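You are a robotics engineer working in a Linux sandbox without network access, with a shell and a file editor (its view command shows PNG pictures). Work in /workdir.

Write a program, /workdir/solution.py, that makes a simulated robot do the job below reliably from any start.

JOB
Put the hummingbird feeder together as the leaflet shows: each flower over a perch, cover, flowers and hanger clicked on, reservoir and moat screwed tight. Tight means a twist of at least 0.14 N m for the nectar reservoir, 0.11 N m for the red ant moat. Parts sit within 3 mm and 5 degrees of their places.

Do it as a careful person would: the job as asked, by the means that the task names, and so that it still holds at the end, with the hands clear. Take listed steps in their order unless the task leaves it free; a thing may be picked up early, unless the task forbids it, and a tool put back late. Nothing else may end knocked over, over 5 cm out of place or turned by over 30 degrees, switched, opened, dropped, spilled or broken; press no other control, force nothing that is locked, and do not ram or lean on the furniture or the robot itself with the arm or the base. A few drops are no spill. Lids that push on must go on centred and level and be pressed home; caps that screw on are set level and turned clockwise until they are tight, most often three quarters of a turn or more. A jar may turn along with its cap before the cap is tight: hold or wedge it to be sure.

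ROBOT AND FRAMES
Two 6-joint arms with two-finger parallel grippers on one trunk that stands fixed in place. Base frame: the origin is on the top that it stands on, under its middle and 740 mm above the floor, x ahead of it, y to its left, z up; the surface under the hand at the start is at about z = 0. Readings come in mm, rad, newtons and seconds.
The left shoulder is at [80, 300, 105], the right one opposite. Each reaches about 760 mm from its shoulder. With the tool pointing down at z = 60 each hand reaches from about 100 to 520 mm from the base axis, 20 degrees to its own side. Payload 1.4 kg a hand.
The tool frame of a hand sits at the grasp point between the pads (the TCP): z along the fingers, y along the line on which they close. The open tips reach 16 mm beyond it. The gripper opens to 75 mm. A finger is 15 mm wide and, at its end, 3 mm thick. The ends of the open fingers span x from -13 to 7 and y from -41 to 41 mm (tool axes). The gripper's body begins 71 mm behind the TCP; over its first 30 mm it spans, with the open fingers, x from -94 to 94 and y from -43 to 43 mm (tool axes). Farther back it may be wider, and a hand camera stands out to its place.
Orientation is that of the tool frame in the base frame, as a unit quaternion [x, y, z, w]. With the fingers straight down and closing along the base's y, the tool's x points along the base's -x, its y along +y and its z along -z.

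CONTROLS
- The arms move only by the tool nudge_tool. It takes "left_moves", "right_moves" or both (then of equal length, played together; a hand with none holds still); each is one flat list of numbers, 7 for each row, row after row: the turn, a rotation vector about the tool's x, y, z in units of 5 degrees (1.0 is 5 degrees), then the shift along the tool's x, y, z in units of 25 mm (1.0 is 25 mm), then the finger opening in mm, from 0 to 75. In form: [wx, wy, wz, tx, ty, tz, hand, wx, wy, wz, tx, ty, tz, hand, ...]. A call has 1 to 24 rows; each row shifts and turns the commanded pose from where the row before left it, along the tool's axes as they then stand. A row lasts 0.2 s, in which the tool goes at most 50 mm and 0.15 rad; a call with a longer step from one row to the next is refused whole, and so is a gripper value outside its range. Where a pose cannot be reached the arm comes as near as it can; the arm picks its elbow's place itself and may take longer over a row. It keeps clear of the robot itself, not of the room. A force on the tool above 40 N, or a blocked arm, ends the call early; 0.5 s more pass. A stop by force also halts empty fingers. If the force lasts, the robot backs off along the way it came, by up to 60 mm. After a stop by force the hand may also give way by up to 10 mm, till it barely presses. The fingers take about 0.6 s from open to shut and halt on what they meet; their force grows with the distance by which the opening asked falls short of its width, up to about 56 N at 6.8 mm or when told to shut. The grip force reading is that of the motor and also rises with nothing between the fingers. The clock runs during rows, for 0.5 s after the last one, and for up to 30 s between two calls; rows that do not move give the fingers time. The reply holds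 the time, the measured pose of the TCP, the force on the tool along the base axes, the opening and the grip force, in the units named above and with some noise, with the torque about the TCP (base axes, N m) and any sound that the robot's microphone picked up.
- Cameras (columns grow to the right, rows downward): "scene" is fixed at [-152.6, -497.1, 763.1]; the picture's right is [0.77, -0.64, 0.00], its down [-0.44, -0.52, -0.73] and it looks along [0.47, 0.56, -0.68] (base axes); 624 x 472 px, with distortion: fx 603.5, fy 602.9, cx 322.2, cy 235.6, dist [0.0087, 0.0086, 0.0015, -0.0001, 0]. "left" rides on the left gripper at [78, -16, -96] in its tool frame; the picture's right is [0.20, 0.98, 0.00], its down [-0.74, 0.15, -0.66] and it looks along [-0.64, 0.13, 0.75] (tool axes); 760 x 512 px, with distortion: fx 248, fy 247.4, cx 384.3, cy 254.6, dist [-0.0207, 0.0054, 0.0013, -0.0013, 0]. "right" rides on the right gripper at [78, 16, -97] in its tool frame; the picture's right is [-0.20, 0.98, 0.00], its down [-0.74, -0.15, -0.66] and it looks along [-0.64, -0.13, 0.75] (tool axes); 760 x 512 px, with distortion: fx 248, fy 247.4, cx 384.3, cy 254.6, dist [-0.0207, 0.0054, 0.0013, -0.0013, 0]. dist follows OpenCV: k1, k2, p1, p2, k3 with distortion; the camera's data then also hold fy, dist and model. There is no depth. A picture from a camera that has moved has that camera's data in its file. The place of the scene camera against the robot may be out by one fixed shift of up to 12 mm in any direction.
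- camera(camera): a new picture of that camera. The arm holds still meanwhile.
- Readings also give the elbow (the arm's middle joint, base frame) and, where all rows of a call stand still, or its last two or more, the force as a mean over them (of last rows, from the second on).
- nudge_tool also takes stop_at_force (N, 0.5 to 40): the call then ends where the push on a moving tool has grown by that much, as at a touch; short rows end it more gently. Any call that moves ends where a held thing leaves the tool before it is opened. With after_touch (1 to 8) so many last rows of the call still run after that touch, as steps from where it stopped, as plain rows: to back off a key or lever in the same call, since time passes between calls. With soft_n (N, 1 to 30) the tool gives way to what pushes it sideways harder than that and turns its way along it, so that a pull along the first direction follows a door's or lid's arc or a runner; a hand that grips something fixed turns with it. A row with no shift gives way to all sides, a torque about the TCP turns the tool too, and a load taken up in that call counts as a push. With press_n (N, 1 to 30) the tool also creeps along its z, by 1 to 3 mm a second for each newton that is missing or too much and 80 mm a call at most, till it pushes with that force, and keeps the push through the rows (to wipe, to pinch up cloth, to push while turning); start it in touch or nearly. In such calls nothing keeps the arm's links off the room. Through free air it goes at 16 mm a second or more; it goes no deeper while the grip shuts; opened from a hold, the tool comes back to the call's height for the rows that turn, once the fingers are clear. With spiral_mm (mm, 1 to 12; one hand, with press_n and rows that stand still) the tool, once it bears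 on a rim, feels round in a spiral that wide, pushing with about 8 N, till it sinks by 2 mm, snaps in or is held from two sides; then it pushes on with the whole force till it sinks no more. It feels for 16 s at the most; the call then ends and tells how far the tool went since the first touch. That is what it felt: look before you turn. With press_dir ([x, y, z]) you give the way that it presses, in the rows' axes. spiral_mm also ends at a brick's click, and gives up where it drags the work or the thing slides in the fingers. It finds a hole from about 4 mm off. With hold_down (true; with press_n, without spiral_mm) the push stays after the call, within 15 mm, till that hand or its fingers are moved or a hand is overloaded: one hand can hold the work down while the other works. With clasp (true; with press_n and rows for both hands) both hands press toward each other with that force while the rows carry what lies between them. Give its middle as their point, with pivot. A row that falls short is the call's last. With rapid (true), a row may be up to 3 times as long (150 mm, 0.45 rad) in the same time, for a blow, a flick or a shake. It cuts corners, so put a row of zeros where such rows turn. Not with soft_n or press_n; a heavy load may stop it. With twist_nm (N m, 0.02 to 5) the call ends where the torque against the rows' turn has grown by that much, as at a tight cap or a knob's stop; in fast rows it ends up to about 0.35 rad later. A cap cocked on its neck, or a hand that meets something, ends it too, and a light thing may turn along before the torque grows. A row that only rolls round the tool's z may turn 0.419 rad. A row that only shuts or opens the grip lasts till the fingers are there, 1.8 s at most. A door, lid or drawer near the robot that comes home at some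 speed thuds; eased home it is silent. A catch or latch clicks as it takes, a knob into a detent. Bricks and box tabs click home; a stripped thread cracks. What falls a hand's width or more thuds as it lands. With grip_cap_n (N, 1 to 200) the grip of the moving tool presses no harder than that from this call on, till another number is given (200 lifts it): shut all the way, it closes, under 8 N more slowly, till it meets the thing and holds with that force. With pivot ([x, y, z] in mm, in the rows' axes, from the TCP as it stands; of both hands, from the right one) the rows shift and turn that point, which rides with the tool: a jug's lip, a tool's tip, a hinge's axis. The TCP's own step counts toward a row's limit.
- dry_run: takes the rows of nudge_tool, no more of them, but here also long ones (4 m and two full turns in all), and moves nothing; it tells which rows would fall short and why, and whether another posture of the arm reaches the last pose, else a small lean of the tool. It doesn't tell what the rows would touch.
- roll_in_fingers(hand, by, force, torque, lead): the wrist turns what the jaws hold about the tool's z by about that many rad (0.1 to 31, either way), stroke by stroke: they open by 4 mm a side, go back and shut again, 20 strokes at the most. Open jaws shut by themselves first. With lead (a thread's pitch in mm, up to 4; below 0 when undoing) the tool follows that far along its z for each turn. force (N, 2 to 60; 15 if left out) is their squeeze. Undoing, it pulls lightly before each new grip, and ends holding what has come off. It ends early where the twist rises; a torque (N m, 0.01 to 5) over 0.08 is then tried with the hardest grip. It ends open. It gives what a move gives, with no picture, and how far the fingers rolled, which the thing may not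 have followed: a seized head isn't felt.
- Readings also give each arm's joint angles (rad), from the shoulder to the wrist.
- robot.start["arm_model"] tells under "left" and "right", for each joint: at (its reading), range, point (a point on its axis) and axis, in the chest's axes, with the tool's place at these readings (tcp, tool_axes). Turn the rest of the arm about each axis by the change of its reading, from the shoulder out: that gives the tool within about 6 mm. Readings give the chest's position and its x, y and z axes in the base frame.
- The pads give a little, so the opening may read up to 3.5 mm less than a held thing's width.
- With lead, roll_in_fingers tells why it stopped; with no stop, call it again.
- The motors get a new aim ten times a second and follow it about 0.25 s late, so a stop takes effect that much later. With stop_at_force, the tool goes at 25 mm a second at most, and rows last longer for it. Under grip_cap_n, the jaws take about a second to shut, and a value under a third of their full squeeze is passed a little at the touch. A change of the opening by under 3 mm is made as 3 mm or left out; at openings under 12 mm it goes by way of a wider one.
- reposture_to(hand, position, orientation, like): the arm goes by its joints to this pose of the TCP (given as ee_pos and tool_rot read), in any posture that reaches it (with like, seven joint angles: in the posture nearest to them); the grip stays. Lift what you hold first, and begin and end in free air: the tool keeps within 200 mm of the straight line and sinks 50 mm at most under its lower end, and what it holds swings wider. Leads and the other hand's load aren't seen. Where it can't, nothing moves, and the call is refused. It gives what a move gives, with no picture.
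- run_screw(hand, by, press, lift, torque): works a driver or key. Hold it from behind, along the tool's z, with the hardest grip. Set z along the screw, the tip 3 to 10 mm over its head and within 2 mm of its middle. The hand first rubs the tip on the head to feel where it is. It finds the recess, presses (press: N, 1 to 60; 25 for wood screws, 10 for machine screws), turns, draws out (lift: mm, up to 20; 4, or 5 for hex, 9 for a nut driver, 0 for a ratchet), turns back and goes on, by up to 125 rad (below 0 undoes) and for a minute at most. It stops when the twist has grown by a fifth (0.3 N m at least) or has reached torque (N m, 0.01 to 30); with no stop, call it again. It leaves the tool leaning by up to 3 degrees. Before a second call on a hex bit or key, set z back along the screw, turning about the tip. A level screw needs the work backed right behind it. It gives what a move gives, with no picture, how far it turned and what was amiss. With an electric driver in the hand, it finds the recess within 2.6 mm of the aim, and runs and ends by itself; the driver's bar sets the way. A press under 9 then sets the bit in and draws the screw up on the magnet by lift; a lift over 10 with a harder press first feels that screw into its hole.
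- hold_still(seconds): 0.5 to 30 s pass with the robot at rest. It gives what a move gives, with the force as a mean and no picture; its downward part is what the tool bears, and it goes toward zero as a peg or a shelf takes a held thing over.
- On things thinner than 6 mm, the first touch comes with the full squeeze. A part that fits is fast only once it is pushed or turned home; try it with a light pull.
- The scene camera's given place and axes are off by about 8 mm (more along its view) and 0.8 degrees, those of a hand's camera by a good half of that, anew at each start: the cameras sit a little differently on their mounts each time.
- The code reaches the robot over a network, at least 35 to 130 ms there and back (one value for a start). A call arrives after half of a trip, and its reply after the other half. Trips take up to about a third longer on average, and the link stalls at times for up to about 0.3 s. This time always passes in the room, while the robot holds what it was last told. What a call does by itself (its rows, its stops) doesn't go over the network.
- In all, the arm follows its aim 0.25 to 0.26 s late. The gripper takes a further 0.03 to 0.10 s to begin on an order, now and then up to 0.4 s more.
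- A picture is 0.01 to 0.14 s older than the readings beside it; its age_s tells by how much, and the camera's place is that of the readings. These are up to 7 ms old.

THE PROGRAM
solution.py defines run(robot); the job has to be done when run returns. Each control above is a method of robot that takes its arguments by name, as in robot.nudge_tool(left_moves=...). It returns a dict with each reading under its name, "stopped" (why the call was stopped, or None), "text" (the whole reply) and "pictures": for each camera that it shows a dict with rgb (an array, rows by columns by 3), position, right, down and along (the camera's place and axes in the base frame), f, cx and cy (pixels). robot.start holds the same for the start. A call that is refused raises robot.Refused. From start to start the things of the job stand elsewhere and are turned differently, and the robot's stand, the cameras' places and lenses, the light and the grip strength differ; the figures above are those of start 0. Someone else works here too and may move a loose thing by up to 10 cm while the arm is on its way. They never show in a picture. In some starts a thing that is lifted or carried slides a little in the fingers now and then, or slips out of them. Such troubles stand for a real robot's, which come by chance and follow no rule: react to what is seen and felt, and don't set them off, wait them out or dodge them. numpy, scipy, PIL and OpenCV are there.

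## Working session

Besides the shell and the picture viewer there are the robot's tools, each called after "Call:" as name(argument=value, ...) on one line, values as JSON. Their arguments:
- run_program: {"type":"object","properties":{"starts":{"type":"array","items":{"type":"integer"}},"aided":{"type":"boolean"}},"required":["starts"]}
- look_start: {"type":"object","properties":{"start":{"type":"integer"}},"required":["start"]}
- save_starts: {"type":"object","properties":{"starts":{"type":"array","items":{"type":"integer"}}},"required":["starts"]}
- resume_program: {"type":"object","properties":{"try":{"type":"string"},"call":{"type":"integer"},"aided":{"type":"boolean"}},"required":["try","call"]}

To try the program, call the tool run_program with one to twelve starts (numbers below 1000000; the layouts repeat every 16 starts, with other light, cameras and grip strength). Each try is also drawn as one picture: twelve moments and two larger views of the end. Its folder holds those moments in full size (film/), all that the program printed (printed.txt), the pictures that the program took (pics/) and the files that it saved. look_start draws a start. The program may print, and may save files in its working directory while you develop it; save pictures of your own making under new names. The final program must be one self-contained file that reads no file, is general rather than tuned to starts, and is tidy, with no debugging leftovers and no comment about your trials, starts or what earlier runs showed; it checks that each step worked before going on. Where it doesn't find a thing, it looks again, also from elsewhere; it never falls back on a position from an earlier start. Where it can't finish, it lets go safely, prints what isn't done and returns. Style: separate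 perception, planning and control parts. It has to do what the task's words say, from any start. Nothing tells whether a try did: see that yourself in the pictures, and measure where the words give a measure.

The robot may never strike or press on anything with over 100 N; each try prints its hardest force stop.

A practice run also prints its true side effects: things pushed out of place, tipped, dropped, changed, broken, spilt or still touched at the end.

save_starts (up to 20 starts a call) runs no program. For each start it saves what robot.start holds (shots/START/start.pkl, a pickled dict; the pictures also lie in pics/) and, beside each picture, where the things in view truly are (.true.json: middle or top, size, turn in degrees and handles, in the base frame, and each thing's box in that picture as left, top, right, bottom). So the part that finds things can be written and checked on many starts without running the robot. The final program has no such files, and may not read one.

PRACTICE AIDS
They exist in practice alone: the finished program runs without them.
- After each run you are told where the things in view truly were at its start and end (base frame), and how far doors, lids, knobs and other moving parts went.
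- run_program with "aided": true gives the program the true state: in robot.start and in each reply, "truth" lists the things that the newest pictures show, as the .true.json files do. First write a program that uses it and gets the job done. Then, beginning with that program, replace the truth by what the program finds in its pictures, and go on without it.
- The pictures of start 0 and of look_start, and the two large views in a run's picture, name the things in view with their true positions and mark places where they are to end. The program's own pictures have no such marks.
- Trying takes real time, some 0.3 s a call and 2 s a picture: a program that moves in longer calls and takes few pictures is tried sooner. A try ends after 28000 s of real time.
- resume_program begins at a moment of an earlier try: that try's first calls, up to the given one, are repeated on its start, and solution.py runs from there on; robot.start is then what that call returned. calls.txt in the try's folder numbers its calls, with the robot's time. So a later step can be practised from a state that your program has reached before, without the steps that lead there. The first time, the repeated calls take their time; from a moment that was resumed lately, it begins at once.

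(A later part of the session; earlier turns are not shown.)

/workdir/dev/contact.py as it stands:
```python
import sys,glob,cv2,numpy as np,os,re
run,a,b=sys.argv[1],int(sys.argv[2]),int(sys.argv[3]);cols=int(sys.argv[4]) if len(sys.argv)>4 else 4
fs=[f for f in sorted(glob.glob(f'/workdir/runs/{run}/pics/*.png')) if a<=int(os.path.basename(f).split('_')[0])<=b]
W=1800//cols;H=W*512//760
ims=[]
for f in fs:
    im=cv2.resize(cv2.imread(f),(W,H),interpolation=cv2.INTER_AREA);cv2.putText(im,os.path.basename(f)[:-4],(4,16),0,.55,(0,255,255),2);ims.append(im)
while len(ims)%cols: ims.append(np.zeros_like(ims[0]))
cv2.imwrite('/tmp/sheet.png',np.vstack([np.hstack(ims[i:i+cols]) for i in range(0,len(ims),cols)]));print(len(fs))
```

```bash
cd /workdir; cat src/70_control.py; python3 dev/contact.py 090_start215 58 110 4; ls dev
```

```text
# ======================================================================================
# Control
# ======================================================================================

ROW_TIME, MOST_ROWS = 0.2, 24
ROW_UNITS = np.array([5 * DEG] * 3 + [25] * 3)
DEADBAND = np.array([0.015, 0.015, 0.02, 0.08, 0.08, 0.08]) * DEG
STIFFNESS = np.array([350, 350, 350, 11, 11, 11])                # of the motors, in N m a radian
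TOUCH = 5                                                        # an upward push beyond what friction feigns, in N
STRETCHED = 65 * DEG                                             # with a straighter elbow, yielding moves stray
SNAP, POP = "snap", "pop"                                        # the sounds of a part clicking on and coming off


class Setback(Exception):
    """Something didn't go as planned. The job goes on from what the cameras then show."""


def friction(q):
    """How far each joint stops short of its aim. The shoulder sticks more when the arm is stretched out."""
    return np.array([0.07, 0.14 + 0.13 * ramp(abs(gravity_torques(q)[1]), 7.5, 11), 0.16, 0.37, 0.38, 0.35]) * DEG


def timed(path, speeds):
    """Runs of joint angles, one for each row of a call, that go along a path no faster than the speeds."""
    tools = forward(path)
    shifts, turns = np.diff(tools[:, :3, 3], axis=0), np.diff(tools[:, :3, :3], axis=0).reshape(-1, 9)
    lengths = np.maximum(norm(shifts), 265 * norm(turns)) + 1e-6
    stations, legs = np.r_[0, np.cumsum(lengths)], np.diff(path, axis=0) * JOINT_REACH + 1e-9
    limits = np.r_[15, speeds[1:-1] * np.cos(angle_between(legs[:-1], legs[1:])).clip(0.3), 15]
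    speeds = np.sqrt(limits ** 2 + 2 * 300 * abs(stations[:, None] - stations)).min(1)
    times = np.r_[0, np.cumsum(2 * lengths / (speeds[:-1] + speeds[1:]))]
    count = int(times[-1] / ROW_TIME) + 1
    if count > MOST_ROWS - 3:
        half = np.clip(np.searchsorted(times, times[-1] / 2), 1, len(path) - 2)
        return timed(path[:half + 1], limits[:half + 1]) + timed(path[half:], limits[half:])
    rows = np.array([np.interp(np.linspace(0, times[-1], count + 1), times, angles) for angles in path.T]).T
    rows[1:-1, 3:] += 0.75 * np.gradient(rows, axis=0)[1:-1, 3:]  # the wrist lags behind the other joints
    return [rows[1:]]


class Rig:
    """The robot, with the world's models kept in step with its replies."""

    def __init__(self, robot):
        self.robot, self.world, self.reply = robot, World(robot.start), robot.start
        self.sounds = set()  # heard and not yet dealt with
        self.arms = {side: Arm(self, side) for side in SIDES}

    def nudge(self, side, rows, **options):
        try:
            self.reply = self.robot.nudge_tool(**{side + "_moves": np.ravel(rows).tolist()}, **options)
        except self.robot.Refused as reason:
            raise Setback(f"a move was refused: {reason}") from None
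        self.sounds |= {sound for sound in (SNAP, POP) if sound in (self.reply.get("heard") or "")}
        for name, model in self.world.arms.items():
            model.move_to(read_joints(name, self.reply))
            model.width = self.reply[name + "_grip_width"]
        return self.reply["stopped"]

    def look(self, camera):
        self.world.observe(Picture(camera, self.robot.camera(camera=camera)["pictures"][camera]))


class Arm:
    """Drives one arm. Its poses and joint angles are true ones; the arm's model turns them into motor angles."""

    def __init__(self, rig, side):
        self.rig, self.world, self.side, self.model = rig, rig.world, side, rig.world.arms[side]
        self.aim = self.model.motors  # the motor angles that it was last told
        self.opening = 75
        self.force = 0                # with which it bears down

    @property
    def tool(self):
        return self.model.world

    @property
    def held(self):
        return next((body for body in self.world.bodies if body.parent is self.model), None)

    @property
    def load(self):
        """The upward push on the tool."""
        return self.rig.reply.get(self.side + "_mean force", self.rig.reply[self.side + "_wrist_force"])[Z]

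    def solve(self, tools):
        q = backward(inverse(self.model.base.world) @ tools)
        if not ((q > JOINT_LOW - 4 * DEG) & (q < JOINT_HIGH + 4 * DEG)).all():
            raise Setback(f"the {self.side} arm can't reach that far")
        return q

    # Rows

    def play(self, aims, yielding=False, **options):
        """Leads the commanded pose through these motor angles, and lets the arm come to rest.

        A yielding move gives way to a hard push from the side, and also ends nearer to its aim.
        """
        aims = np.clip(aims, JOINT_LOW + 0.002, JOINT_HIGH - 0.002)
        if yielding and aims[:, ELBOW].min() > STRETCHED and abs(aims[:, WRIST]).max() < LOCKED:
            options["soft_n"] = 30
        tools, twists = forward(np.r_[[self.aim], aims]), []
        for start, end in zip(tools, tools[1:]):
            twist = to_twist(inverse(start) @ end)
            count = int(max(norm(twist[:3]) / 0.147, norm(twist[3:]) / 48)) + 1
            poses = [between(start, end, share) for share in np.linspace(0, 1, count + 1)]
            twists += [to_twist(inverse(a) @ b) for a, b in zip(poses, poses[1:])]
        rows = np.c_[np.r_[twists, np.zeros((2, 6))] / ROW_UNITS, np.full(len(twists) + 2, self.opening)]
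        for first in range(0, len(rows), MOST_ROWS):
            stopped = self.rig.nudge(self.side, rows[first:first + MOST_ROWS], **options)
            if stopped:
                self.aim, self.force = self.model.motors, 0
                self.check_hold()
                raise Setback(stopped)
        self.aim = aims[-1]
        self.check_hold()

    def check_hold(self):
        body = self.held
        if body and self.model.width < body.grip.width - 6:
            self.world.forget(body)
            raise Setback(f"the {body.kind.name} slipped out of the fingers")

    def despite_friction(self, path):
        """The aims that bring the joints through these angles."""
        aims, aim, reached, lag = [], self.aim, self.model.motors, friction(path[-1])
        for angles in path:
            motors = self.model.motors_for(angles)
            moving = abs(motors - reached) > DEADBAND
            aim = np.where(moving, motors + lag * np.sign(motors - reached), aim)
            reached = np.where(moving, motors, reached)
            aims.append(aim)
        return np.array(aims)

    def rebase(self):
        """In free air, the aim can only be as far from the readings as friction lets it be."""
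        lag = friction(self.model.angles)
        self.aim = self.model.motors + np.clip(self.aim - self.model.motors, -lag, lag)

    # Moves in free air

    def steer(self, path, **options):
        """Goes through these joint angles. A joint that has moved then trails its aim by all its friction."""
        before, aims = self.model.motors, self.despite_friction(path)
        lag = friction(path[-1]) * np.sign(aims[-1] - self.model.motors_for(path[-1]))
        self.play(aims, **options)
        if self.load < TOUCH:
            self.rebase()
            self.aim = np.where(abs(self.model.motors - before) > 3 * DEADBAND, self.model.motors + lag, self.aim)
        if not alike(self.tool, self.model.base.world @ forward(path[-1]), 18, 8 * DEG):
            raise Setback(f"the {self.side} arm fell short")

    def follow(self, path, speeds, **options):
        for run in timed(path, np.broadcast_to(speeds, len(path))):
            self.steer(run, **options)

    def travel(self, goal):
        """Goes to joint angles by a path that keeps clear of everything. Tells whether there is one."""
        opening = self.model.width if self.held else self.opening
        found = find_path(Room(self.world, self.side), goal, opening, self.world.random)
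        if found:
            self.follow(found[0], np.clip(6 * found[1], 25, 220))
        return bool(found)

    def travel_to(self, tool):
        goal = self.solve(tool)
        for attempt in range(4):  # each search draws other waypoints
            if self.travel(goal):
                return
            if attempt == 1:
                self.park()
        raise Setback(f"the {self.side} arm has no clear path")

    def park(self):
        if norm((self.model.angles - PARKED) * JOINT_REACH) > 30:
            self.travel(PARKED)

    def glide(self, tool, speed=45):
        """Goes to a pose in a straight line."""
        start = self.tool
        twist = to_twist(inverse(start) @ tool)
        shares = np.linspace(0, 1, int(max(100 * norm(twist[:3]), norm(twist[3:])) / 3) + 3)
        self.follow(self.solve(np.array([between(start, tool, share) for share in shares])), speed, yielding=True)

    def swing(self, tool, angle, centre):
        """Comes to a pose through an angle round the vertical through a point."""
        self.follow(self.solve(turned(tool, np.linspace(-angle, 0, int(abs(angle) / (3 * DEG)) + 3), centre)), 200)

    def levers(self, q, point):
        """Where a point of the tool frame is at these joint angles, and how the three stiff joints move it."""
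        frames = self.model.base.world @ link_frames(q)
        reached, twists = apply(frames[6], point), joint_twists(frames)[:, :3]
        return reached, twists[3:] + np.cross(twists[:3].T, reached).T

    def pinpoint(self, tool, point, height=0):
        """Joint angles that bring a point of the tool frame to a height over its place in a pose.

        Wrist joints stick, so those that are about right stay as they are, and the stiff joints make up for it.
        """
        q, angles = self.solve(tool), self.model.angles
        q[3:] = np.where(abs(q - angles)[3:] < 0.45 * DEG, angles[3:], q[3:])
        for _ in range(3):
            reached, lever = self.levers(q, point)
            miss = apply(tool, point) + height * UP - reached
            q[:3] += lever.T @ np.linalg.solve(lever @ lever.T + 100 * np.eye(3), miss)
        return q

    def hover(self, tool, point, height=0):
        """Brings a point of the tool frame to a height over its place in a near pose."""
        start, goal = self.model.angles, self.pinpoint(tool, point, height)
        self.steer(np.linspace(start, goal, int(norm(forward(goal)[:3, 3] - forward(start)[:3, 3]) / 5) + 2)[1:],
                   yielding=True)

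    def settle(self, tool, point, tolerance):
        for _ in range(2):
            if norm(apply(tool, point) - apply(self.tool, point)) > tolerance:
                self.hover(tool, point)

    def sink(self, place, point):
        """Brings a point of the tool frame down to a place in steps, with an arm that is nearly stretched out.

        Friction then throws the hand up or down whenever a joint turns back, so as few joints move as will do.
        """
        for _ in range(7):
            reached, lever = self.levers(self.model.angles, point)
            miss = place - reached
            miss[Z] += max(-0.5 * miss[Z] - 1, 0)
            for count in (2, 3):
                change = np.linalg.lstsq(lever[:, :count], miss, rcond=None)[0]
                if norm(miss - lever[:, :count] @ change) < 2:
                    break
            if norm(lever[:, :count] @ change) < 1.5:
                return
            self.steer([self.model.angles + np.r_[change, np.zeros(6 - count)]])

    def withdraw(self, distance=45):
        self.glide(way_out(Room(self.world, self.side), self.tool, self.opening, distance))

    # The fingers

    def prepare(self, opening):
        """Chooses the opening for the next move. Goes away first if the fingers have no room for it here."""
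        if Room(self.world, self.side).clearance(self.model.angles[None], opening).things.min(initial=ROOMY) < 8:
            self.park()
        self.opening = opening

    def close(self, grip):
        """Shuts the fingers, which have to meet the part."""
        self.opening = 0
        self.play([self.aim], grip_cap_n=grip.force)
        if not -5 < self.model.width - grip.width < 4:
            self.world.fallen.add(grip.kind)
            raise Setback(f"the fingers missed the {grip.kind.name}")

    def open(self, opening):
        self.opening, self.force = opening, 0
        self.play([self.aim])
        self.rebase()

    # Moves in touch

    def lean(self, q):
        """Lets the arm come to near joint angles, or as near as what it touches allows."""
        goal, self.force = self.despite_friction([q])[0], 0
        self.play(np.linspace(self.aim, goal, 3)[1:], yielding=True)

    def ease(self, tool):
        self.lean(self.solve(tool))

    def lower(self, tool):
        """Goes down to a pose and a little beyond, until it bears. Returns how high above the pose that is."""
        height, beyond = self.tool[Z, 3] - tool[Z, 3], 1.8 + self.give
        for asked in np.linspace(height, -beyond, max(int((height + beyond) / 4.5), 0) + 2)[1:]:
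            self.ease(raised(tool, asked))
            height = self.tool[Z, 3] - tool[Z, 3]
            if height > asked + 1.7 + 0.7 * self.give:
                break
        return height

    def insert(self, tool, point, depth):
        """Lowers a point of the tool frame through its place in a pose and on by a depth, until it bears.

        Returns how much of the depth is left.
        """
        idle = max(self.load, 0)
        for height in (5, 3, 1.5):
            self.hover(tool, point, height)
            if self.load > idle + TOUCH:
                return depth + height
        self.lean(self.pinpoint(tool, point, -2.3 - self.give))
        sunk = (apply(tool, point) - apply(self.tool, point))[Z]
        return depth - sunk if sunk < 0.8 else self.lower(raised(tool, -depth))

    def seek(self):
        """Feels round for the seat under the part in the hand, with a light push straight down."""
        self.ease(raised(self.tool, 2))
        self.rig.nudge(self.side, [[0] * 6 + [self.opening]] * 2, press_n=6, spiral_mm=4,
                       press_dir=(-forward(self.aim)[Z, :3]).tolist())
        self.force = max(self.load, 0)
        self.aim = self.model.motors + self.torques(self.model.angles) * self.force / STIFFNESS
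        self.check_hold()

    @property
    def give(self):
        """By how many millimetres the motors yield for each newton that pushes the tool up."""
        return 1000 * (self.torques(self.model.angles) ** 2 / STIFFNESS).sum()

    def torques(self, angles, point=(0, 0, 0)):
        """The joint torques for each newton with which a point of the tool frame is pushed down."""
        frames = self.model.base.world @ link_frames(angles)
        return joint_torques(frames, apply(frames[6], point), -UP)

    def loaded_tool(self, point):
        """Where the tool is, given that the joints bend under the push."""
        angles = self.model.angles
        bends = self.model.compliance * self.torques(angles, point) * self.force
        return self.model.base.world @ forward(angles - bends)

    def bear(self, force, attitude, point, turn=0.0, lead=0.0):
        """Pushes straight down at a point of the tool frame, with the tool turned like a given pose.

        With a turn, the tool also goes round the vertical through the point and follows a thread down.
        """
        contact = apply(self.loaded_tool(point), point)
        start = shift(contact - apply(attitude, point)) @ attitude
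        angles = np.linspace(0, turn, int(abs(turn) / (4.5 * DEG)) + 2)[1:]
        aims = [self.model.motors_for(q) + (self.model.compliance + 1 / STIFFNESS) * self.torques(q, point) * force
                for q in self.solve(raised(turned(start, angles, contact), angles * lead / (2 * np.pi)))]
        self.play(aims if turn else np.linspace(self.aim, aims[0], 5)[[1, 2, 3, 4, 4]])
        self.force = force

    @property
    def twist(self):
        """The torque about the vertical on the tool."""
        return abs(self.rig.reply[self.side + "_wrist_torque"][Z])
17
__pycache__
ba.py
base0.py
base_stats.py
build.py
calib.py
contact.py
data.py
ed.py
eng.py
errm.py
exp_askew.py
exp_bias.py
exp_cock.py
exp_drop.py
exp_far.py
exp_jitter.py
exp_late.py
exp_seats.py
exp_settle.py
exp_spiral.py
exp_topple.py
final.py
fitfing.py
grasps16.py
harness.py
kin0.py
lg.sh
lib1.py
lib2.py
limit.json
mock.py
post.py
pp
prof.py
reach.py
replay.py
rests.py
resume.json
righting.py
searches.py
shapes.py
sheet.py
show.py
sight.py
solution_harness.py
tape.py
twist.py
versions
wrist_stats.py
yaw.py
```

View /tmp/sheet.png

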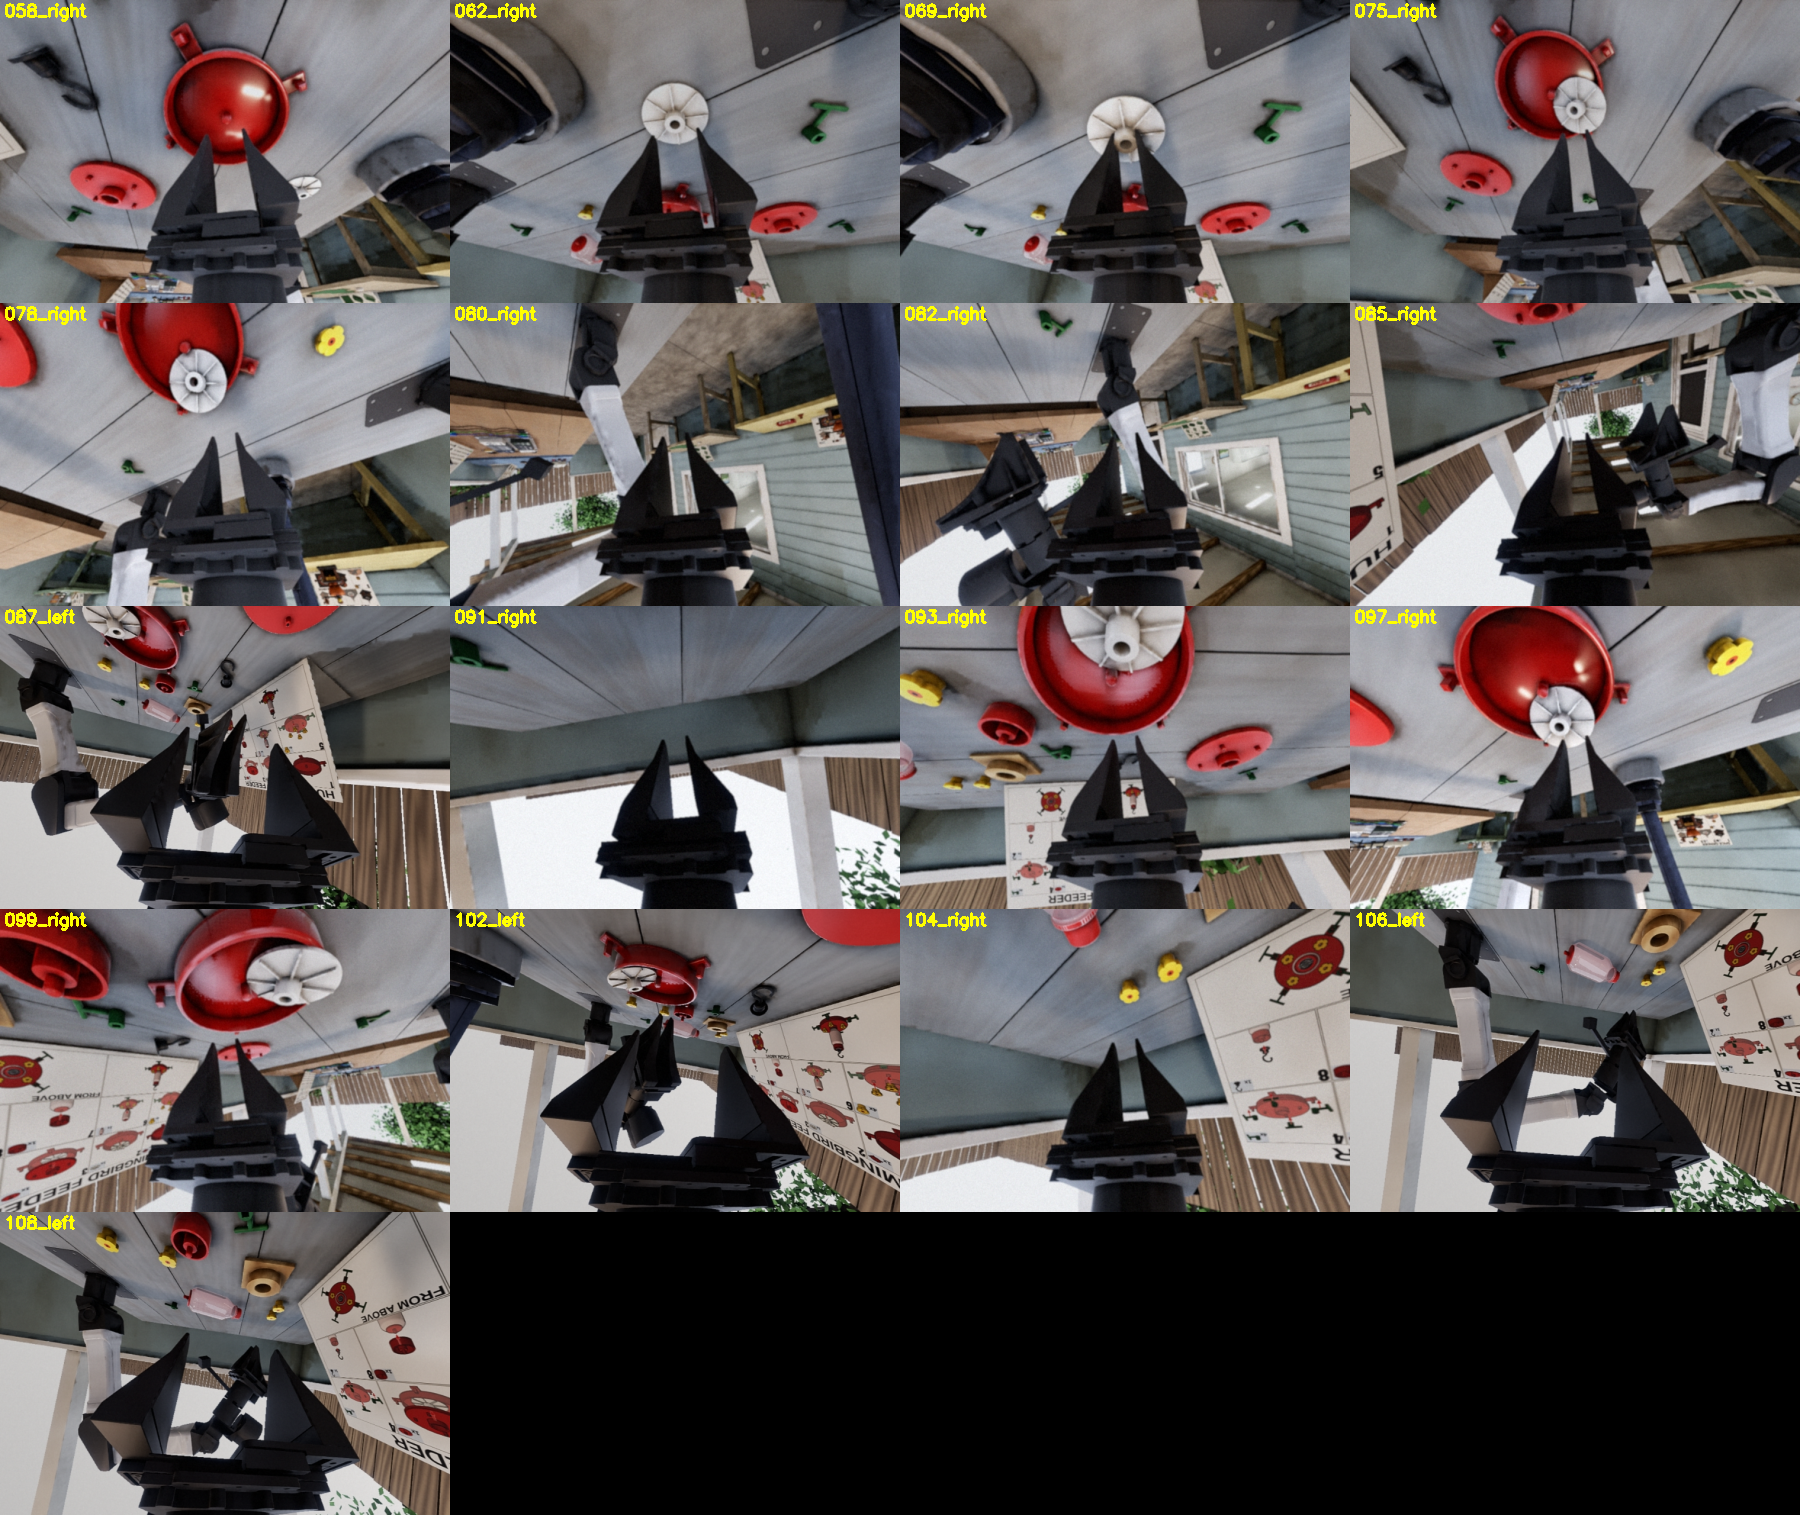

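```bash
cd /workdir; cat src/40_edges.py; cat dev/harness.py; cat dev/replay.py; cat dev/tape.py; cat dev/exp_drop.py
```

```text
# ======================================================================================
# Perception: pictures and outlines
# ======================================================================================

FAR = 1e6


@lru_cache(maxsize=None)
def undistortion(fx, fy, cx, cy, distortion, size):
    matrix = np.array([[fx, 0, cx], [0, fy, cy], [0, 0, 1]])
    return cv2.initUndistortRectifyMap(matrix, np.array(distortion), None, matrix, size, cv2.CV_32FC1)


class Picture:
    """A camera picture, freed of lens distortion."""

    def __init__(self, camera, data):
        self.camera = camera
        self.focal = np.array([data["f"], data.get("fy", data["f"])], float)
        self.centre = np.array([data["cx"], data["cy"]], float)
        self.size = np.array(data["rgb"].shape[1::-1])
        maps = undistortion(*self.focal, *self.centre, tuple(data.get("dist", np.zeros(5))), tuple(self.size))
        self.rgb = cv2.remap(data["rgb"], *maps, cv2.INTER_CUBIC, borderMode=cv2.BORDER_REPLICATE).astype(np.float32)
        self.valid = (maps[0] > 1) & (maps[1] > 1) & (maps[0] < self.size[0] - 2) & (maps[1] < self.size[1] - 2)
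        u, _, vt = np.linalg.svd(np.array([data["right"], data["down"], data["along"]], float).T)
        self.stated_pose = shift(data["position"])
        self.stated_pose[:3, :3] = u @ vt

    @cached_property
    def lab(self):
        return cv2.cvtColor(self.rgb / 255, cv2.COLOR_RGB2Lab)

    def pixels(self, points):
        """Where points of the camera frame show in the picture."""
        return points[..., :2] / np.maximum(points[..., 2:], 1) * self.focal + self.centre

    def rays(self, pixels):
        slopes = (pixels - self.centre) / self.focal
        return np.concatenate([slopes, np.ones_like(slopes[..., :1])], -1)

    def inside(self, pixels, border):
        return ((pixels > border) & (pixels < self.size - 1 - border)).all(-1)


def sample(image, pixels):
    """Values of an image at a 2-D array of pixels; zero outside."""
    return cv2.remap(image, pixels.astype(np.float32), None, cv2.INTER_LINEAR)


def first_hits(slopes, solids):
    """Depth and index of the first of the solids (shape, pose in the camera) that each ray meets."""
    depths, owners = np.full(len(slopes), FAR), np.full(len(slopes), -1)
    for index, (shape, pose) in enumerate(solids):
        vertices = apply(pose, shape.vertices)
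        projected = vertices[:, :2] / np.maximum(vertices[:, 2:], 1e-3)
        rays = np.flatnonzero(((slopes >= projected.min(0)) & (slopes <= projected.max(0))).all(1))
        if not len(rays):
            continue
        faces = shape.faces[shape.facing(inverse(pose)[:3, 3])]
        faces = faces[(vertices[faces, 2] > 0).any(1)]
        corners = projected[faces]
        least, most = corners.min(1).astype(np.float32), corners.max(1).astype(np.float32)
        x, y = slopes[rays].astype(np.float32).T[:, :, None]
        ray, face = np.nonzero((x >= least[:, 0]) & (x <= most[:, 0]) & (y >= least[:, 1]) & (y <= most[:, 1]))
        walls = np.cross(vertices[faces[:, [2, 0, 1]]], vertices[faces[:, [1, 2, 0]]])
        volumes = (walls[:, 0] * vertices[faces[:, 0]]).sum(1)
        weights = (walls[face, :, :2] * slopes[rays[ray], None]).sum(2) + walls[face, :, 2]
        hit = (weights >= 0).all(1) & (weights.sum(1) > 1e-9)
        found = np.full(len(slopes), FAR)
        np.minimum.at(found, rays[ray[hit]], volumes[face[hit]] / weights[hit].sum(1))
        owners[found < depths] = index
        depths = np.minimum(depths, found)
    return depths, owners


def sphere_depths(slopes, centres, radii):
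    """Depth of the middle of the first of the spheres (in the camera frame) that each ray meets."""
    rays = np.c_[slopes, np.ones(len(slopes))]
    ahead = (centres[:, 2] > 0) & (norm(centres) > radii)
    along = (rays / norm(rays)[:, None]) @ centres[ahead].T
    met = along > np.sqrt(norm(centres[ahead]) ** 2 - radii[ahead] ** 2)
    return np.where(met, along, FAR * 10).min(1, initial=FAR * 10) / norm(rays)


@dataclass
class Outline:
    """Points on the visible edges of a solid, in its own frame."""
    points: np.ndarray
    normals: np.ndarray
    behind: np.ndarray

    def __getitem__(self, chosen):
        return Outline(self.points[chosen], self.normals[chosen], self.behind[chosen])

    def __len__(self):
        return len(self.points)


def trace(picture, solids, index, most=260):
    """Outline of one of the solids, with the index of the solid that shows beyond each point."""
    shape, pose = solids[index]
    front = shape.facing(inverse(pose)[:3, 3])[shape.edge_faces]
    drawn = (front[:, 0] != front[:, 1]) | (front.all(1) & shape.creases)
    ends = apply(pose, shape.vertices)[np.where(front[:, :1], shape.edges, shape.edges[:, ::-1])[drawn]]
    ends = ends[(ends[..., 2] > 15).all(1) & picture.inside(picture.pixels(ends), -250).any(1)]
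    along = np.diff(picture.pixels(ends), axis=1)[:, 0]
    lengths = norm(along) + 1e-9
    spacing = max(1.5, lengths.sum() / (2 * most))
    stations = np.arange(spacing / 2, lengths.sum(), spacing)
    edge = np.searchsorted(np.cumsum(lengths), stations)
    rest = ((np.cumsum(lengths)[edge] - stations) / lengths[edge])[:, None]
    points = ends[edge, 0] * rest + ends[edge, 1] * (1 - rest)
    normals = along[edge, ::-1] * [-1, 1] / lengths[edge, None]
    shown = picture.inside(picture.pixels(points), 7)
    points, normals = points[shown], normals[shown]
    if not len(points):
        return Outline(points, normals, np.zeros(0, int))
    steps = np.array([0.05, -0.05, 2.5, -1.0])[:, None, None] * normals / picture.focal
    depths, owners = first_hits((points[:, :2] / points[:, 2:] + steps).reshape(-1, 2), solids)
    depths, owners = depths.reshape(4, -1) - points[:, 2], owners.reshape(4, -1)
    seen = (depths[:2].max(0) > -0.6) & (owners[3] == index) & ((owners[2] == index) | (depths[2] > -1))
    return Outline(apply(inverse(pose), points), normals, owners[2])[seen]


def edge_strengths(picture, pixels, normals, contrasts, reach):
    """Strength of the colour step at each half pixel along the normals.

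    A contrast is the direction in Lab of the step that is expected outward, or zero for any step.
    """
    offsets = np.arange(-reach - 1.5, reach + 1.51, 0.5)
    sideways = np.array([-1.0, 0, 1])[:, None] * (normals[:, None, None, ::-1] * [1, -1])
    places = pixels[:, None, None] + offsets[:, None, None] * normals[:, None, None] + sideways
    colours = sample(picture.lab, places.reshape(len(pixels), -1, 2)).reshape(len(pixels), -1, 3, 3).mean(2)
    steps = (colours[:, 4:] - colours[:, :-4] + colours[:, 3:-1] - colours[:, 1:-3]) / 3
    steps[..., 0] *= np.clip(38 / (colours[..., 0].max(1, keepdims=True) + 1), 1, 2.5)  # dark on dark
    strengths = norm(steps * [0.6, 1, 1])
    expected = np.sqrt(np.maximum((steps * contrasts[:, None]).sum(2), 0) * strengths)
    return offsets[2:-2], np.where(contrasts.any(1)[:, None], expected, strengths)


def find_edges(picture, pixels, normals, contrasts, reach):
    """Offset along the normal and strength of the best edge near each pixel."""
    offsets, strengths = edge_strengths(picture, pixels, normals, contrasts, reach)
    middle = strengths[:, 1:-1]
    scores = middle * (middle >= strengths[:, :-2]) * (middle > strengths[:, 2:])
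    best = (scores * np.exp(-0.5 * (offsets[1:-1] / reach) ** 2)).argmax(1) + 1
    before, peak, after = (strengths[np.arange(len(best)), best + k] for k in (-1, 0, 1))
    found = scores.max(1) > 0
    fine = np.where(found, 0.25 * (before - after) / np.minimum(before - 2 * peak + after, -1e-6), 0)
    return offsets[best] + fine, peak * found


def edge_jacobian(picture, pose, outline):
    """How far each outline point moves along its normal for a twist of the solid."""
    points = apply(pose, outline.points)
    scaled = outline.normals * picture.focal
    gradients = np.c_[scaled, -(scaled * points[:, :2]).sum(1) / points[:, 2]] / points[:, 2:] @ pose[:3, :3]
    return np.c_[np.cross(outline.points, gradients), gradients]
"""dev wrapper: tape, log, checkpoints, resume"""
import sys,os,shutil,pickle,time,glob,traceback,json,collections,io
os.environ['OMP_NUM_THREADS']='1'
sys.path[:0]=['/workdir/build','/workdir/dev']
import core
from core import *
Body.presses=Body.attempts=0
np.set_printoptions(suppress=True,precision=1,linewidth=200)
NAMES={'feeder basin':BASIN,'white baffle ring':BAFFLE,'green perch':PERCH,'feeder cover':COVER,'yellow flower port':FLOWER,'nectar reservoir':RESERVOIR,'red ant moat':MOAT,'hanger':HANGER,'drying block':BLOCK,'leaflet':LEAFLET}
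KINDS={k.name:k for k in NAMES.values()}
class P(pickle.Pickler):
    def persistent_id(s,o):
        if isinstance(o,Kind): return ('kind',o.name)
        if isinstance(o,Step): return ('step',o.kind.name)
        if isinstance(o,Proxy): return ('robot',0)
class U(pickle.Unpickler):
    robot=None
    def persistent_load(s,p): return KINDS[p[1]] if p[0]=='kind' else next(t for t in STEPS if t.kind.name==p[1]) if p[0]=='step' else s.robot
def load_job(path,robot):
    u=U(open(path,'rb'));u.robot=robot;return u.load()
class Proxy:
    def __init__(s,robot,n=0,record=True):
        s.r=robot;s.Refused=robot.Refused;s.n=n;s.truth={};s.start=s.keep(robot.start,True);s.clock=robot.start.get('clock',0);s.pics=0
        s.f=open('tape.pkl','wb') if record else None;s.put('start',{},s.start)
    def keep(s,d,pics):
        d={k:d[k] for k in d.keys() if k!='pictures' or pics}
        if pics: d['pictures']={c:dict(p) for c,p in dict(d['pictures']).items()}
        s.last=d
        return d
    def put(s,name,kw,d):
        if s.f: pickle.dump((name,kw,d,s.n),s.f);s.f.flush()
    def __getattr__(s,name):
        def call(**kw):
            d=s.keep(getattr(s.r,name)(**kw),name=='camera');s.n+=1;s.clock=d.get('clock',s.clock);s.put(name,kw,d);s.pics+=name=='camera'
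            if name=='nudge_tool':
                side='left' if 'left_moves' in kw else 'right';rows=np.reshape(kw[side+'_moves'],(-1,7))
                log(f"  . {side[0]} {len(rows)}r F{np.array(d[side+'_wrist_force'])} Tz{d[side+'_wrist_torque'][2]:.2f} w{d[side+'_grip_width']:.1f} z{d[side+'_ee_pos'][2]:.1f}"+(f" STOP {d['stopped']}" if d['stopped'] else '')+(f" HEARD {d['heard']}" if d.get('heard') else ''))
            return d
        return call
G=dict(log=None,proxy=None,depth=0,hook=None)
def log(text):
    G['log'].write(f"{G['proxy'].n:4d} {G['proxy'].clock:6.0f} "+' '*G['depth']+text+'\n');G['log'].flush()
def short(a):
    if isinstance(a,Body): return f'{a.kind.name}@{a.middle.round()}'
    if isinstance(a,Step): return a.kind.name
    if isinstance(a,Kind): return a.name
    if isinstance(a,Move): return f'[{a.side} tilt{np.arccos(-a.tool[2,2])/DEG:.0f} at{a.tool[:3,3].round()} c{a.cost:.1f} b{[b.kind.name for b in a.blockers]} g{a.goal}]'
    if isinstance(a,(str,bool,int)): return str(a)
    if isinstance(a,(float,np.floating,np.bool_)): return f'{a:.2f}'
    return ''
def report(w,truth):
    out=[];T=[(NAMES.get(t['name']),t) for t in truth or []]
    def err(b):
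        c=[(norm(np.array(t['centre'])-b.middle),i) for i,(k,t) in enumerate(T) if k is b.kind]
        return b.middle-T[min(c)[1]][1]['centre'] if c and min(c)[0]<60 else None
    ref=err(w.feeder) if w.feeder in w.bodies else None
    for b in w.bodies:
        tag=('H' if isinstance(b.parent,ArmModel) else 'F' if b.parent or b is w.feeder else '')
        if not(b.seen or b.absent or tag=='H' or b.unsettled or not b.confirmed): continue
        e=err(b);s=b.kind.name[:3]+tag+('' if b.seen else '!' if b.absent else '-')+('' if b.confirmed else '?')+('~' if b.unsettled else '')
        if e is not None and b.kind is not LEAFLET:
            if tag and ref is not None and b is not w.feeder:
                if tag=='H' or b.unsettled: s+=str(e-ref).replace('  ',' ')
            else: s+=str(e).replace('  ',' ') if tag else f'{norm(e):.0f}'
        out.append(s)
    return ' '.join(out)
def instrument():
    def wrap_(cls,name,result=False):
        f=getattr(cls,name)
        def g(self,*a,**kw):
            if not result: log(f"{name}({' '.join(filter(None,map(short,a)))})")
            G['depth']+=1;t=time.process_time()
            try: r=f(self,*a,**kw)
            except Setback as e:
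                if not getattr(e,'told',0): e.told=1;log(f'SETBACK {e}')
                raise
            finally: G['depth']-=1
            if result: log(f"{name}({' '.join(filter(None,map(short,a)))}) -> {short(r)} {time.process_time()-t:.1f}s")
            return r
        setattr(cls,name,g)
    for cls,names in((Scout,'survey make_out search look_at_part'),(Handler,'let_go approach take set_down stow'),(Job,'put_on probe press press_again press_stack screw check_seats')):
        for n in names.split():
            if hasattr(cls,n): wrap_(cls,n)
    for cls,names in((Router,'pick place'),(Arm,'insert seek close travel'),(Job,'examine')):
        for n in names.split(): wrap_(cls,n,True)
    look=Rig.look;observe=World.observe
    def ob(w,picture):
        px=G['proxy']
        if px and px.f and px.n:
            os.makedirs('ws',exist_ok=True)
            with open(f'ws/{px.n}.pkl','wb') as f: P(f).dump(w)
        observe(w,picture)
    World.observe=ob
    def g(rig,cam):
        t=time.process_time();look(rig,cam);log(f"LOOK {cam} {time.process_time()-t:.1f}s "+report(rig.world,G['proxy'].last.get('truth')))
        if G['hook']: G['hook'](rig,cam)
    Rig.look=g
    persist=Job.persist
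    def p(job,action,*a,**kw):
        def act(*a):
            n=G['proxy'].n
            if G['proxy'].f:
                os.makedirs('ck',exist_ok=True)
                with open(f"ck/{n}_{G['proxy'].clock:.1f}.pkl",'wb') as f: P(f).dump(job)
            log(f"== CK {action.__name__} {' '.join(map(short,a))}");return action(*a)
        return persist(job,act,*a,**kw)
    Job.persist=p
def run(robot):
    t0=time.time();shutil.copy('/workdir/build/core.py','core_used.py');G['log']=open('log.txt','w');instrument()
    clock=robot.start['clock']
    if clock>0:
        c=json.load(open('/workdir/dev/resume.json'));path,=glob.glob(f"/workdir/runs/{c['try']}*/ck/{c['call']}_*.pkl")
        px=G['proxy']=Proxy(robot,c['call']);job=load_job(path,px);job.rig.reply=px.start
        if not hasattr(job.rig,'sounds'): job.rig.sounds=set(c.get('sounds',[]))
    else:
        px=G['proxy']=Proxy(robot);job=Job(px);log('START '+report(job.world,robot.start.get('truth')))
    limit=json.load(open('/workdir/dev/limit.json')) if os.path.exists('/workdir/dev/limit.json') else {}
    class Enough(BaseException): pass
    buf=io.StringIO();out=sys.stdout;count=[0]
    def pr(*a):
        text=' '.join(map(str,a));log('PRINT '+text);buf.write(f'[{px.n}] '+text.replace('Trying again: ','')+' ')
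        count[0]+='Trying' in text
        if count[0]>=limit.get('setbacks',99): raise Enough
    core.print=pr
    adv=Job.advance;rounds=collections.Counter()
    def a(job,step):
        rounds[step]+=1
        if step.kind.name==limit.get('until') or rounds[step]>2*step.kind.count+6+(step.kind is PERCH)*5: raise Enough
        return adv(job,step)
    Job.advance=a
    try:
        if limit.get('exp'): exec(open('/workdir/dev/'+limit['exp']).read(),dict(globals(),job=job,px=px,limit=limit))
        else: job.run()
    except Enough: buf.write('ENOUGH')
    except Exception: log(traceback.format_exc());buf.write(traceback.format_exc()[-500:])
    print(buf.getvalue()[-900:]);print(f'calls {px.n} pics {px.pics} clock {px.clock:.0f} real {time.time()-t0:.0f} cpu {time.process_time():.0f}')
import sys;sys.path.insert(0,'/workdir/dev')
from data import *
import core
def compare(w,T,verbose=True):
    pairs=[];extra=[]
    for b in w.bodies:
        c=[(norm(apply(P,k.shape.middle)-b.middle),i) for i,(k,P) in enumerate(T) if k is b.kind];e,i=min(c)
        (pairs if e<70 else extra).append((b,T[i][1],i))
    C=[p for p in pairs if p[0].confirmed and p[0].kind is not LEAFLET];G=np.eye(4)
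    if len(C)>2:
        A=np.array([p[0].middle for p in C])[:,:2];B=np.array([apply(p[1],p[0].kind.shape.middle) for p in C])[:,:2];a,b=A-A.mean(0),B-B.mean(0)
        G=shift(B.mean(0))@spin(np.arctan2((a[:,0]*b[:,1]-a[:,1]*b[:,0]).sum(),(a*b).sum()))@shift(-A.mean(0))
    out=[]
    for b,P,i in sorted(pairs,key=lambda p:p[0].kind.name):
        e=norm(apply(G,b.middle)-apply(P,b.kind.shape.middle));per=b.kind.period_at(P);per=np.pi if b.kind in(RESERVOIR,HANGER) else per
        v=lambda M:np.arctan2(M[1,2],M[0,2]) if abs(P[2,2])<.9 else heading(M)
        dy=wrap(v(G@b.world)-v(P),per or 1e-9)/DEG
        out.append(f"{b.kind.name[:3]}{'' if b.confirmed else '?'}{e:.0f}"+(f'/{dy:.0f}°' if abs(dy)>3 else ''))
    got={p[2] for p in pairs}
    return ' '.join(out)+' | false: '+' '.join(b.kind.name[:3]+('!!' if b.confirmed else '') for b,_,_ in extra)+' | unseen: '+' '.join(k.name[:3] for i,(k,P) in enumerate(T) if i not in got)
def draw(w,pic,scale=1):
    v=w.view(pic);im=u8(cv2.resize(pic.rgb,None,fx=scale,fy=scale,interpolation=cv2.INTER_CUBIC),.75)
    for i,(sh,pose) in enumerate(v.solids[:-4]):
        o=trace(pic,v.solids,i);b=v.bodies[i] if i<len(v.bodies) else None
        col=(255,255,0) if b is None else (0,255,255) if b.seen else (0,0,255) if b.confirmed else (255,0,255)
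        for u in pic.pixels(apply(pose,o.points)): cv2.circle(im,tuple((((u+.5)*scale-.5)*16).astype(int).tolist()),9,col,-1,cv2.LINE_AA,4)
    return im
def closeup(v,solids,i,kinds,n=480,reach=2):
    pic=v.picture;sh,P=solids[i];u=pic.pixels(apply(P,sh.vertices)).clip(0,pic.size);c=(u.min(0)+u.max(0))/2;h=(u.max(0)-u.min(0)).max()*.6+3;k=n/2/h
    im=u8(cv2.warpAffine(pic.rgb,np.array([[k,0,n/2-k*c[0]],[0,k,n/2-k*c[1]]]),(n,n),flags=cv2.INTER_CUBIC))
    o,con=visible_outline(v,solids,i,kinds)
    if len(o)<3: return im
    X_=apply(P,o.points);off,st=find_edges(pic,pic.pixels(X_),o.normals,con,reach);on=edge_equations(pic,P,o,con,reach)[2]
    for u,nn,f,s_,ok,out in zip(pic.pixels(X_),o.normals,off,st,on,con.any(1)):
        a=tuple((((u-c)*k+n/2)*16).astype(int).tolist());b=tuple((((u+nn*f-c)*k+n/2)*16).astype(int).tolist())
        col=((0,255,0) if out else (0,200,255)) if ok else (255,0,0) if s_>2 else (0,0,255)
        cv2.circle(im,a,16,col,-1,cv2.LINE_AA,4);cv2.line(im,a,b,col,1,cv2.LINE_AA,4)
    return im
def replay(s,verbose=False,show=()):
    Tp=tape.read(surveys()[s]);T=[true_pose(t) for t in things(s)];t0=time.time();w=World(Tp[0][2]);k=0;ims=[]
    if verbose: print('start',f'{time.time()-t0:.1f}s',compare(w,T))
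    if -1 in show: ims+=[draw(w,Picture(c,Tp[0][2]['pictures'][c])) for c in('scene','left','right')]
    for n,kw,d,_ in Tp[1:]:
        if n=='camera':
            t1=time.time();pic=Picture(kw['camera'],d['pictures'][kw['camera']]);w.observe(pic)
            if verbose: print(k,kw['camera'][0],f'{time.time()-t1:.1f}s',compare(w,T))
            if k in show: ims.append(draw(w,pic))
            k+=1
        else:
            for side,a in w.arms.items(): a.move_to(read_joints(side,d))
    print('S',s,f'{time.time()-t0:.0f}s',compare(w,T))
    if ims: sheet(ims,3,'/tmp/s.png')
    return w
if __name__=='__main__':
    if len(sys.argv)>1: replay(int(sys.argv[1]),True,eval(sys.argv[2]) if len(sys.argv)>2 else ())
    else:
        for s in surveys(): replay(s)
import pickle,time
class Recorder:
    """wraps the robot and appends every call to tape.pkl"""
    def __init__(s,robot,hide_truth=True):
        s.note=None;s._r=robot;s.Refused=robot.Refused;s.n=0;s._f=open('tape.pkl','wb');s.truth=None;s.start=robot.start;s._put('start',{},robot.start);s.note=None
    def _put(s,name,kw,d):
        pickle.dump((name,kw,dict(d),s.note),s._f);s._f.flush()
        if d.get('truth') is not None: s.truth=d['truth']
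    def __getattr__(s,name):
        def call(**kw):
            d=getattr(s._r,name)(**kw);s.n+=1;s._put(name,kw,d);return d
        return call
def read(path):
    out=[]
    with open(path,'rb') as f:
        while True:
            try: out.append(pickle.load(f))
            except (EOFError,pickle.UnpicklingError): return out
w,H=job.world,job.handler;rng=np.random.default_rng(limit.get('seed',0))
res=collections.defaultdict(list)
def nearest_truth(b,p):
    c=[t for t in px.last.get('truth') or [] if NAMES[t['name']] is b.kind]
    return min(c,key=lambda t:norm(np.array(t['centre'])-p)) if c else None
for kind,reps in ((PERCH,5),(FLOWER,4),(MOAT,4),(BAFFLE,4),(HANGER,4)):
  for b in list(w.of_kind(kind)):
    for rep in range(reps):
        try:
            if b not in w.bodies: break
            poses=free_poses(w,b,[],3)
            move=H.bring(b,Goals(poses));arm=job.arms[move.side];job.arms[other_side(move.side)].park()
            h=rng.uniform(0,35);arm.travel_to(raised(move.hover,h))
            v=rng.uniform(2,28);a=rng.uniform(0,6.28);d=np.array([np.cos(a),np.sin(a),0])*v
            arm.glide(shift(-2*d)@arm.tool,100)
            step=np.r_[0,0,0,arm.tool[:3,:3].T@d/25];op=min(arm.model.width+12,75)
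            p=b.middle+2*d
            job.rig.nudge(move.side,[[*step,0],[*step,op],[*step,op],[*step,op],[0]*6+[op],[0]*6+[op]])
            arm.aim=arm.model.motors;arm.opening=op;w.forget(b);job.rig.look(move.side)
            t=nearest_truth(b,p)
            log(f"DROP {kind.name} h{35+h:.0f} v{5*v:.0f} tilt{np.arccos(-move.tool[2,2])/DEG:.0f} -> {t and (t['tilt'],t['centre'],t['yaw'],round(norm(np.array(t['centre'][:2])-p[:2])))}")
            res[kind.name].append(t and (t['tilt'],t['centre'][2]))
            job.scout.look_at(np.array([t['centre']]),np.ones(1),(140,250))
            c=[x for x in w.of_kind(kind) if norm(x.middle-t['centre'])<8 and x.confirmed]
            if not c or (t['tilt']>10 and kind in(PERCH,MOAT,BAFFLE)) or t['tilt']>130:
                for x in w.of_kind(kind):
                    if norm(x.middle-t['centre'])<25: w.bodies.remove(x)
                nb=Body(w.belief,kind);nb.anchor(None,shift(t['centre'][:2])@kind.rests()[0],ON_TABLE);nb.confirmed=True;w.bodies.append(nb)
                job.scout.look_at(np.array([t['centre']]),np.ones(1),(140,250),shunned=[c.world[:3,3] for c in w.cameras.values()])
                break
            b=c[0]
        except Setback as e:
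            log(f'EXP setback {e}')
            try: H.free_hands(None,[])
            except Setback: pass
print(dict(res))
```

```bash
cd /workdir; cat src/50_filter.py | sed -n 1,400p | grep -n "def \|^class " ; grep -o "the [a-z]* slipped out" runs/*/printed.txt | awk -F: '{print $2}' | sort | uniq -c; echo; grep -l "slipped out" runs/*/printed.txt | while read f; do echo "$f: $(grep -o 'the [a-z]* slipped out' $f | awk '{printf "%s ", $2}') $(grep -o 'put together\|Giving up[^.]*\|ENOUGH' $f | tail -1) $(grep -o 'no [a-z]* in sight' $f | sort | uniq -c | tr -d '\n')"; done | tail -60
```

```text
6:def variances(*deviations):
10:def spread_about(pose, pivot, deviations):
16:class Belief:
19:    def __init__(self):
22:    def add(self, unknown, cov):
28:    def loosen(self, span, cov, keep=1.0):
33:    def fuse(self, measure):
47:def surprise(cov, misfit):
52:class Placement:
55:    def __init__(self, belief, pose, cov, parent=None):
60:    def world(self):
63:    def correct(self, step):
66:    def jacobian(self):
72:    def seen_from(self, other):
78:class Size:
81:    def __init__(self, belief, kind):
85:    def correct(self, step):
89:class ArmModel:
93:    def __init__(self, belief, side, start):
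102:    def correct(self, step):
105:    def move_to(self, motors):
111:    def errors(self, angles):
114:    def motors_for(self, angles):
118:    def angles(self):
122:    def world(self):
125:    def jacobian(self):
132:    def spheres(self, angles=None, fingers=False):
145:def contrast(inside, outside):
152:class Fit:
162:    def overall(self):
166:def visible_outline(view, solids, index, kinds):
180:def edge_equations(picture, pose, outline, contrasts, reach):
194:def fit_outlines(view, solids, kinds, indices, prior, reach):
      1 the baffle slipped out
      5 the basin slipped out
      1 the cover slipped out
      5 the flower slipped out
      1 the hanger slipped out
      1 the moat slipped out
      3 the perch slipped out
      5 the reservoir slipped out

runs/054_start40/printed.txt: perch reservoir  put together 
runs/056_start56/printed.txt: reservoir  put together 
runs/056_start60/printed.txt: basin  put together 
runs/057_start67/printed.txt: basin  put together 
runs/057_start78/printed.txt: reservoir  put together 
runs/058_start87/printed.txt: flower reservoir  Giving up: no flower in sight       9 no flower in sight
runs/072_start103/printed.txt: reservoir  put together 
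runs/072_start90/printed.txt: cover  put together 
runs/083_start114/printed.txt: flower  put together 
runs/083_start124/printed.txt: basin  put together 
runs/085_start202/printed.txt: perch  put together 
runs/085_start207/printed.txt: moat  put together 
runs/088_start200/printed.txt: perch  put together       1 no cover in sight
runs/090_start214/printed.txt: flower  put together 
runs/090_start215/printed.txt: baffle  Giving up: no baffle in sight      15 no baffle in sight
runs/090_start216/printed.txt: basin basin hanger  put together 
runs/090_start217/printed.txt: flower  put together 
runs/090_start220/printed.txt: flower  put together 
```

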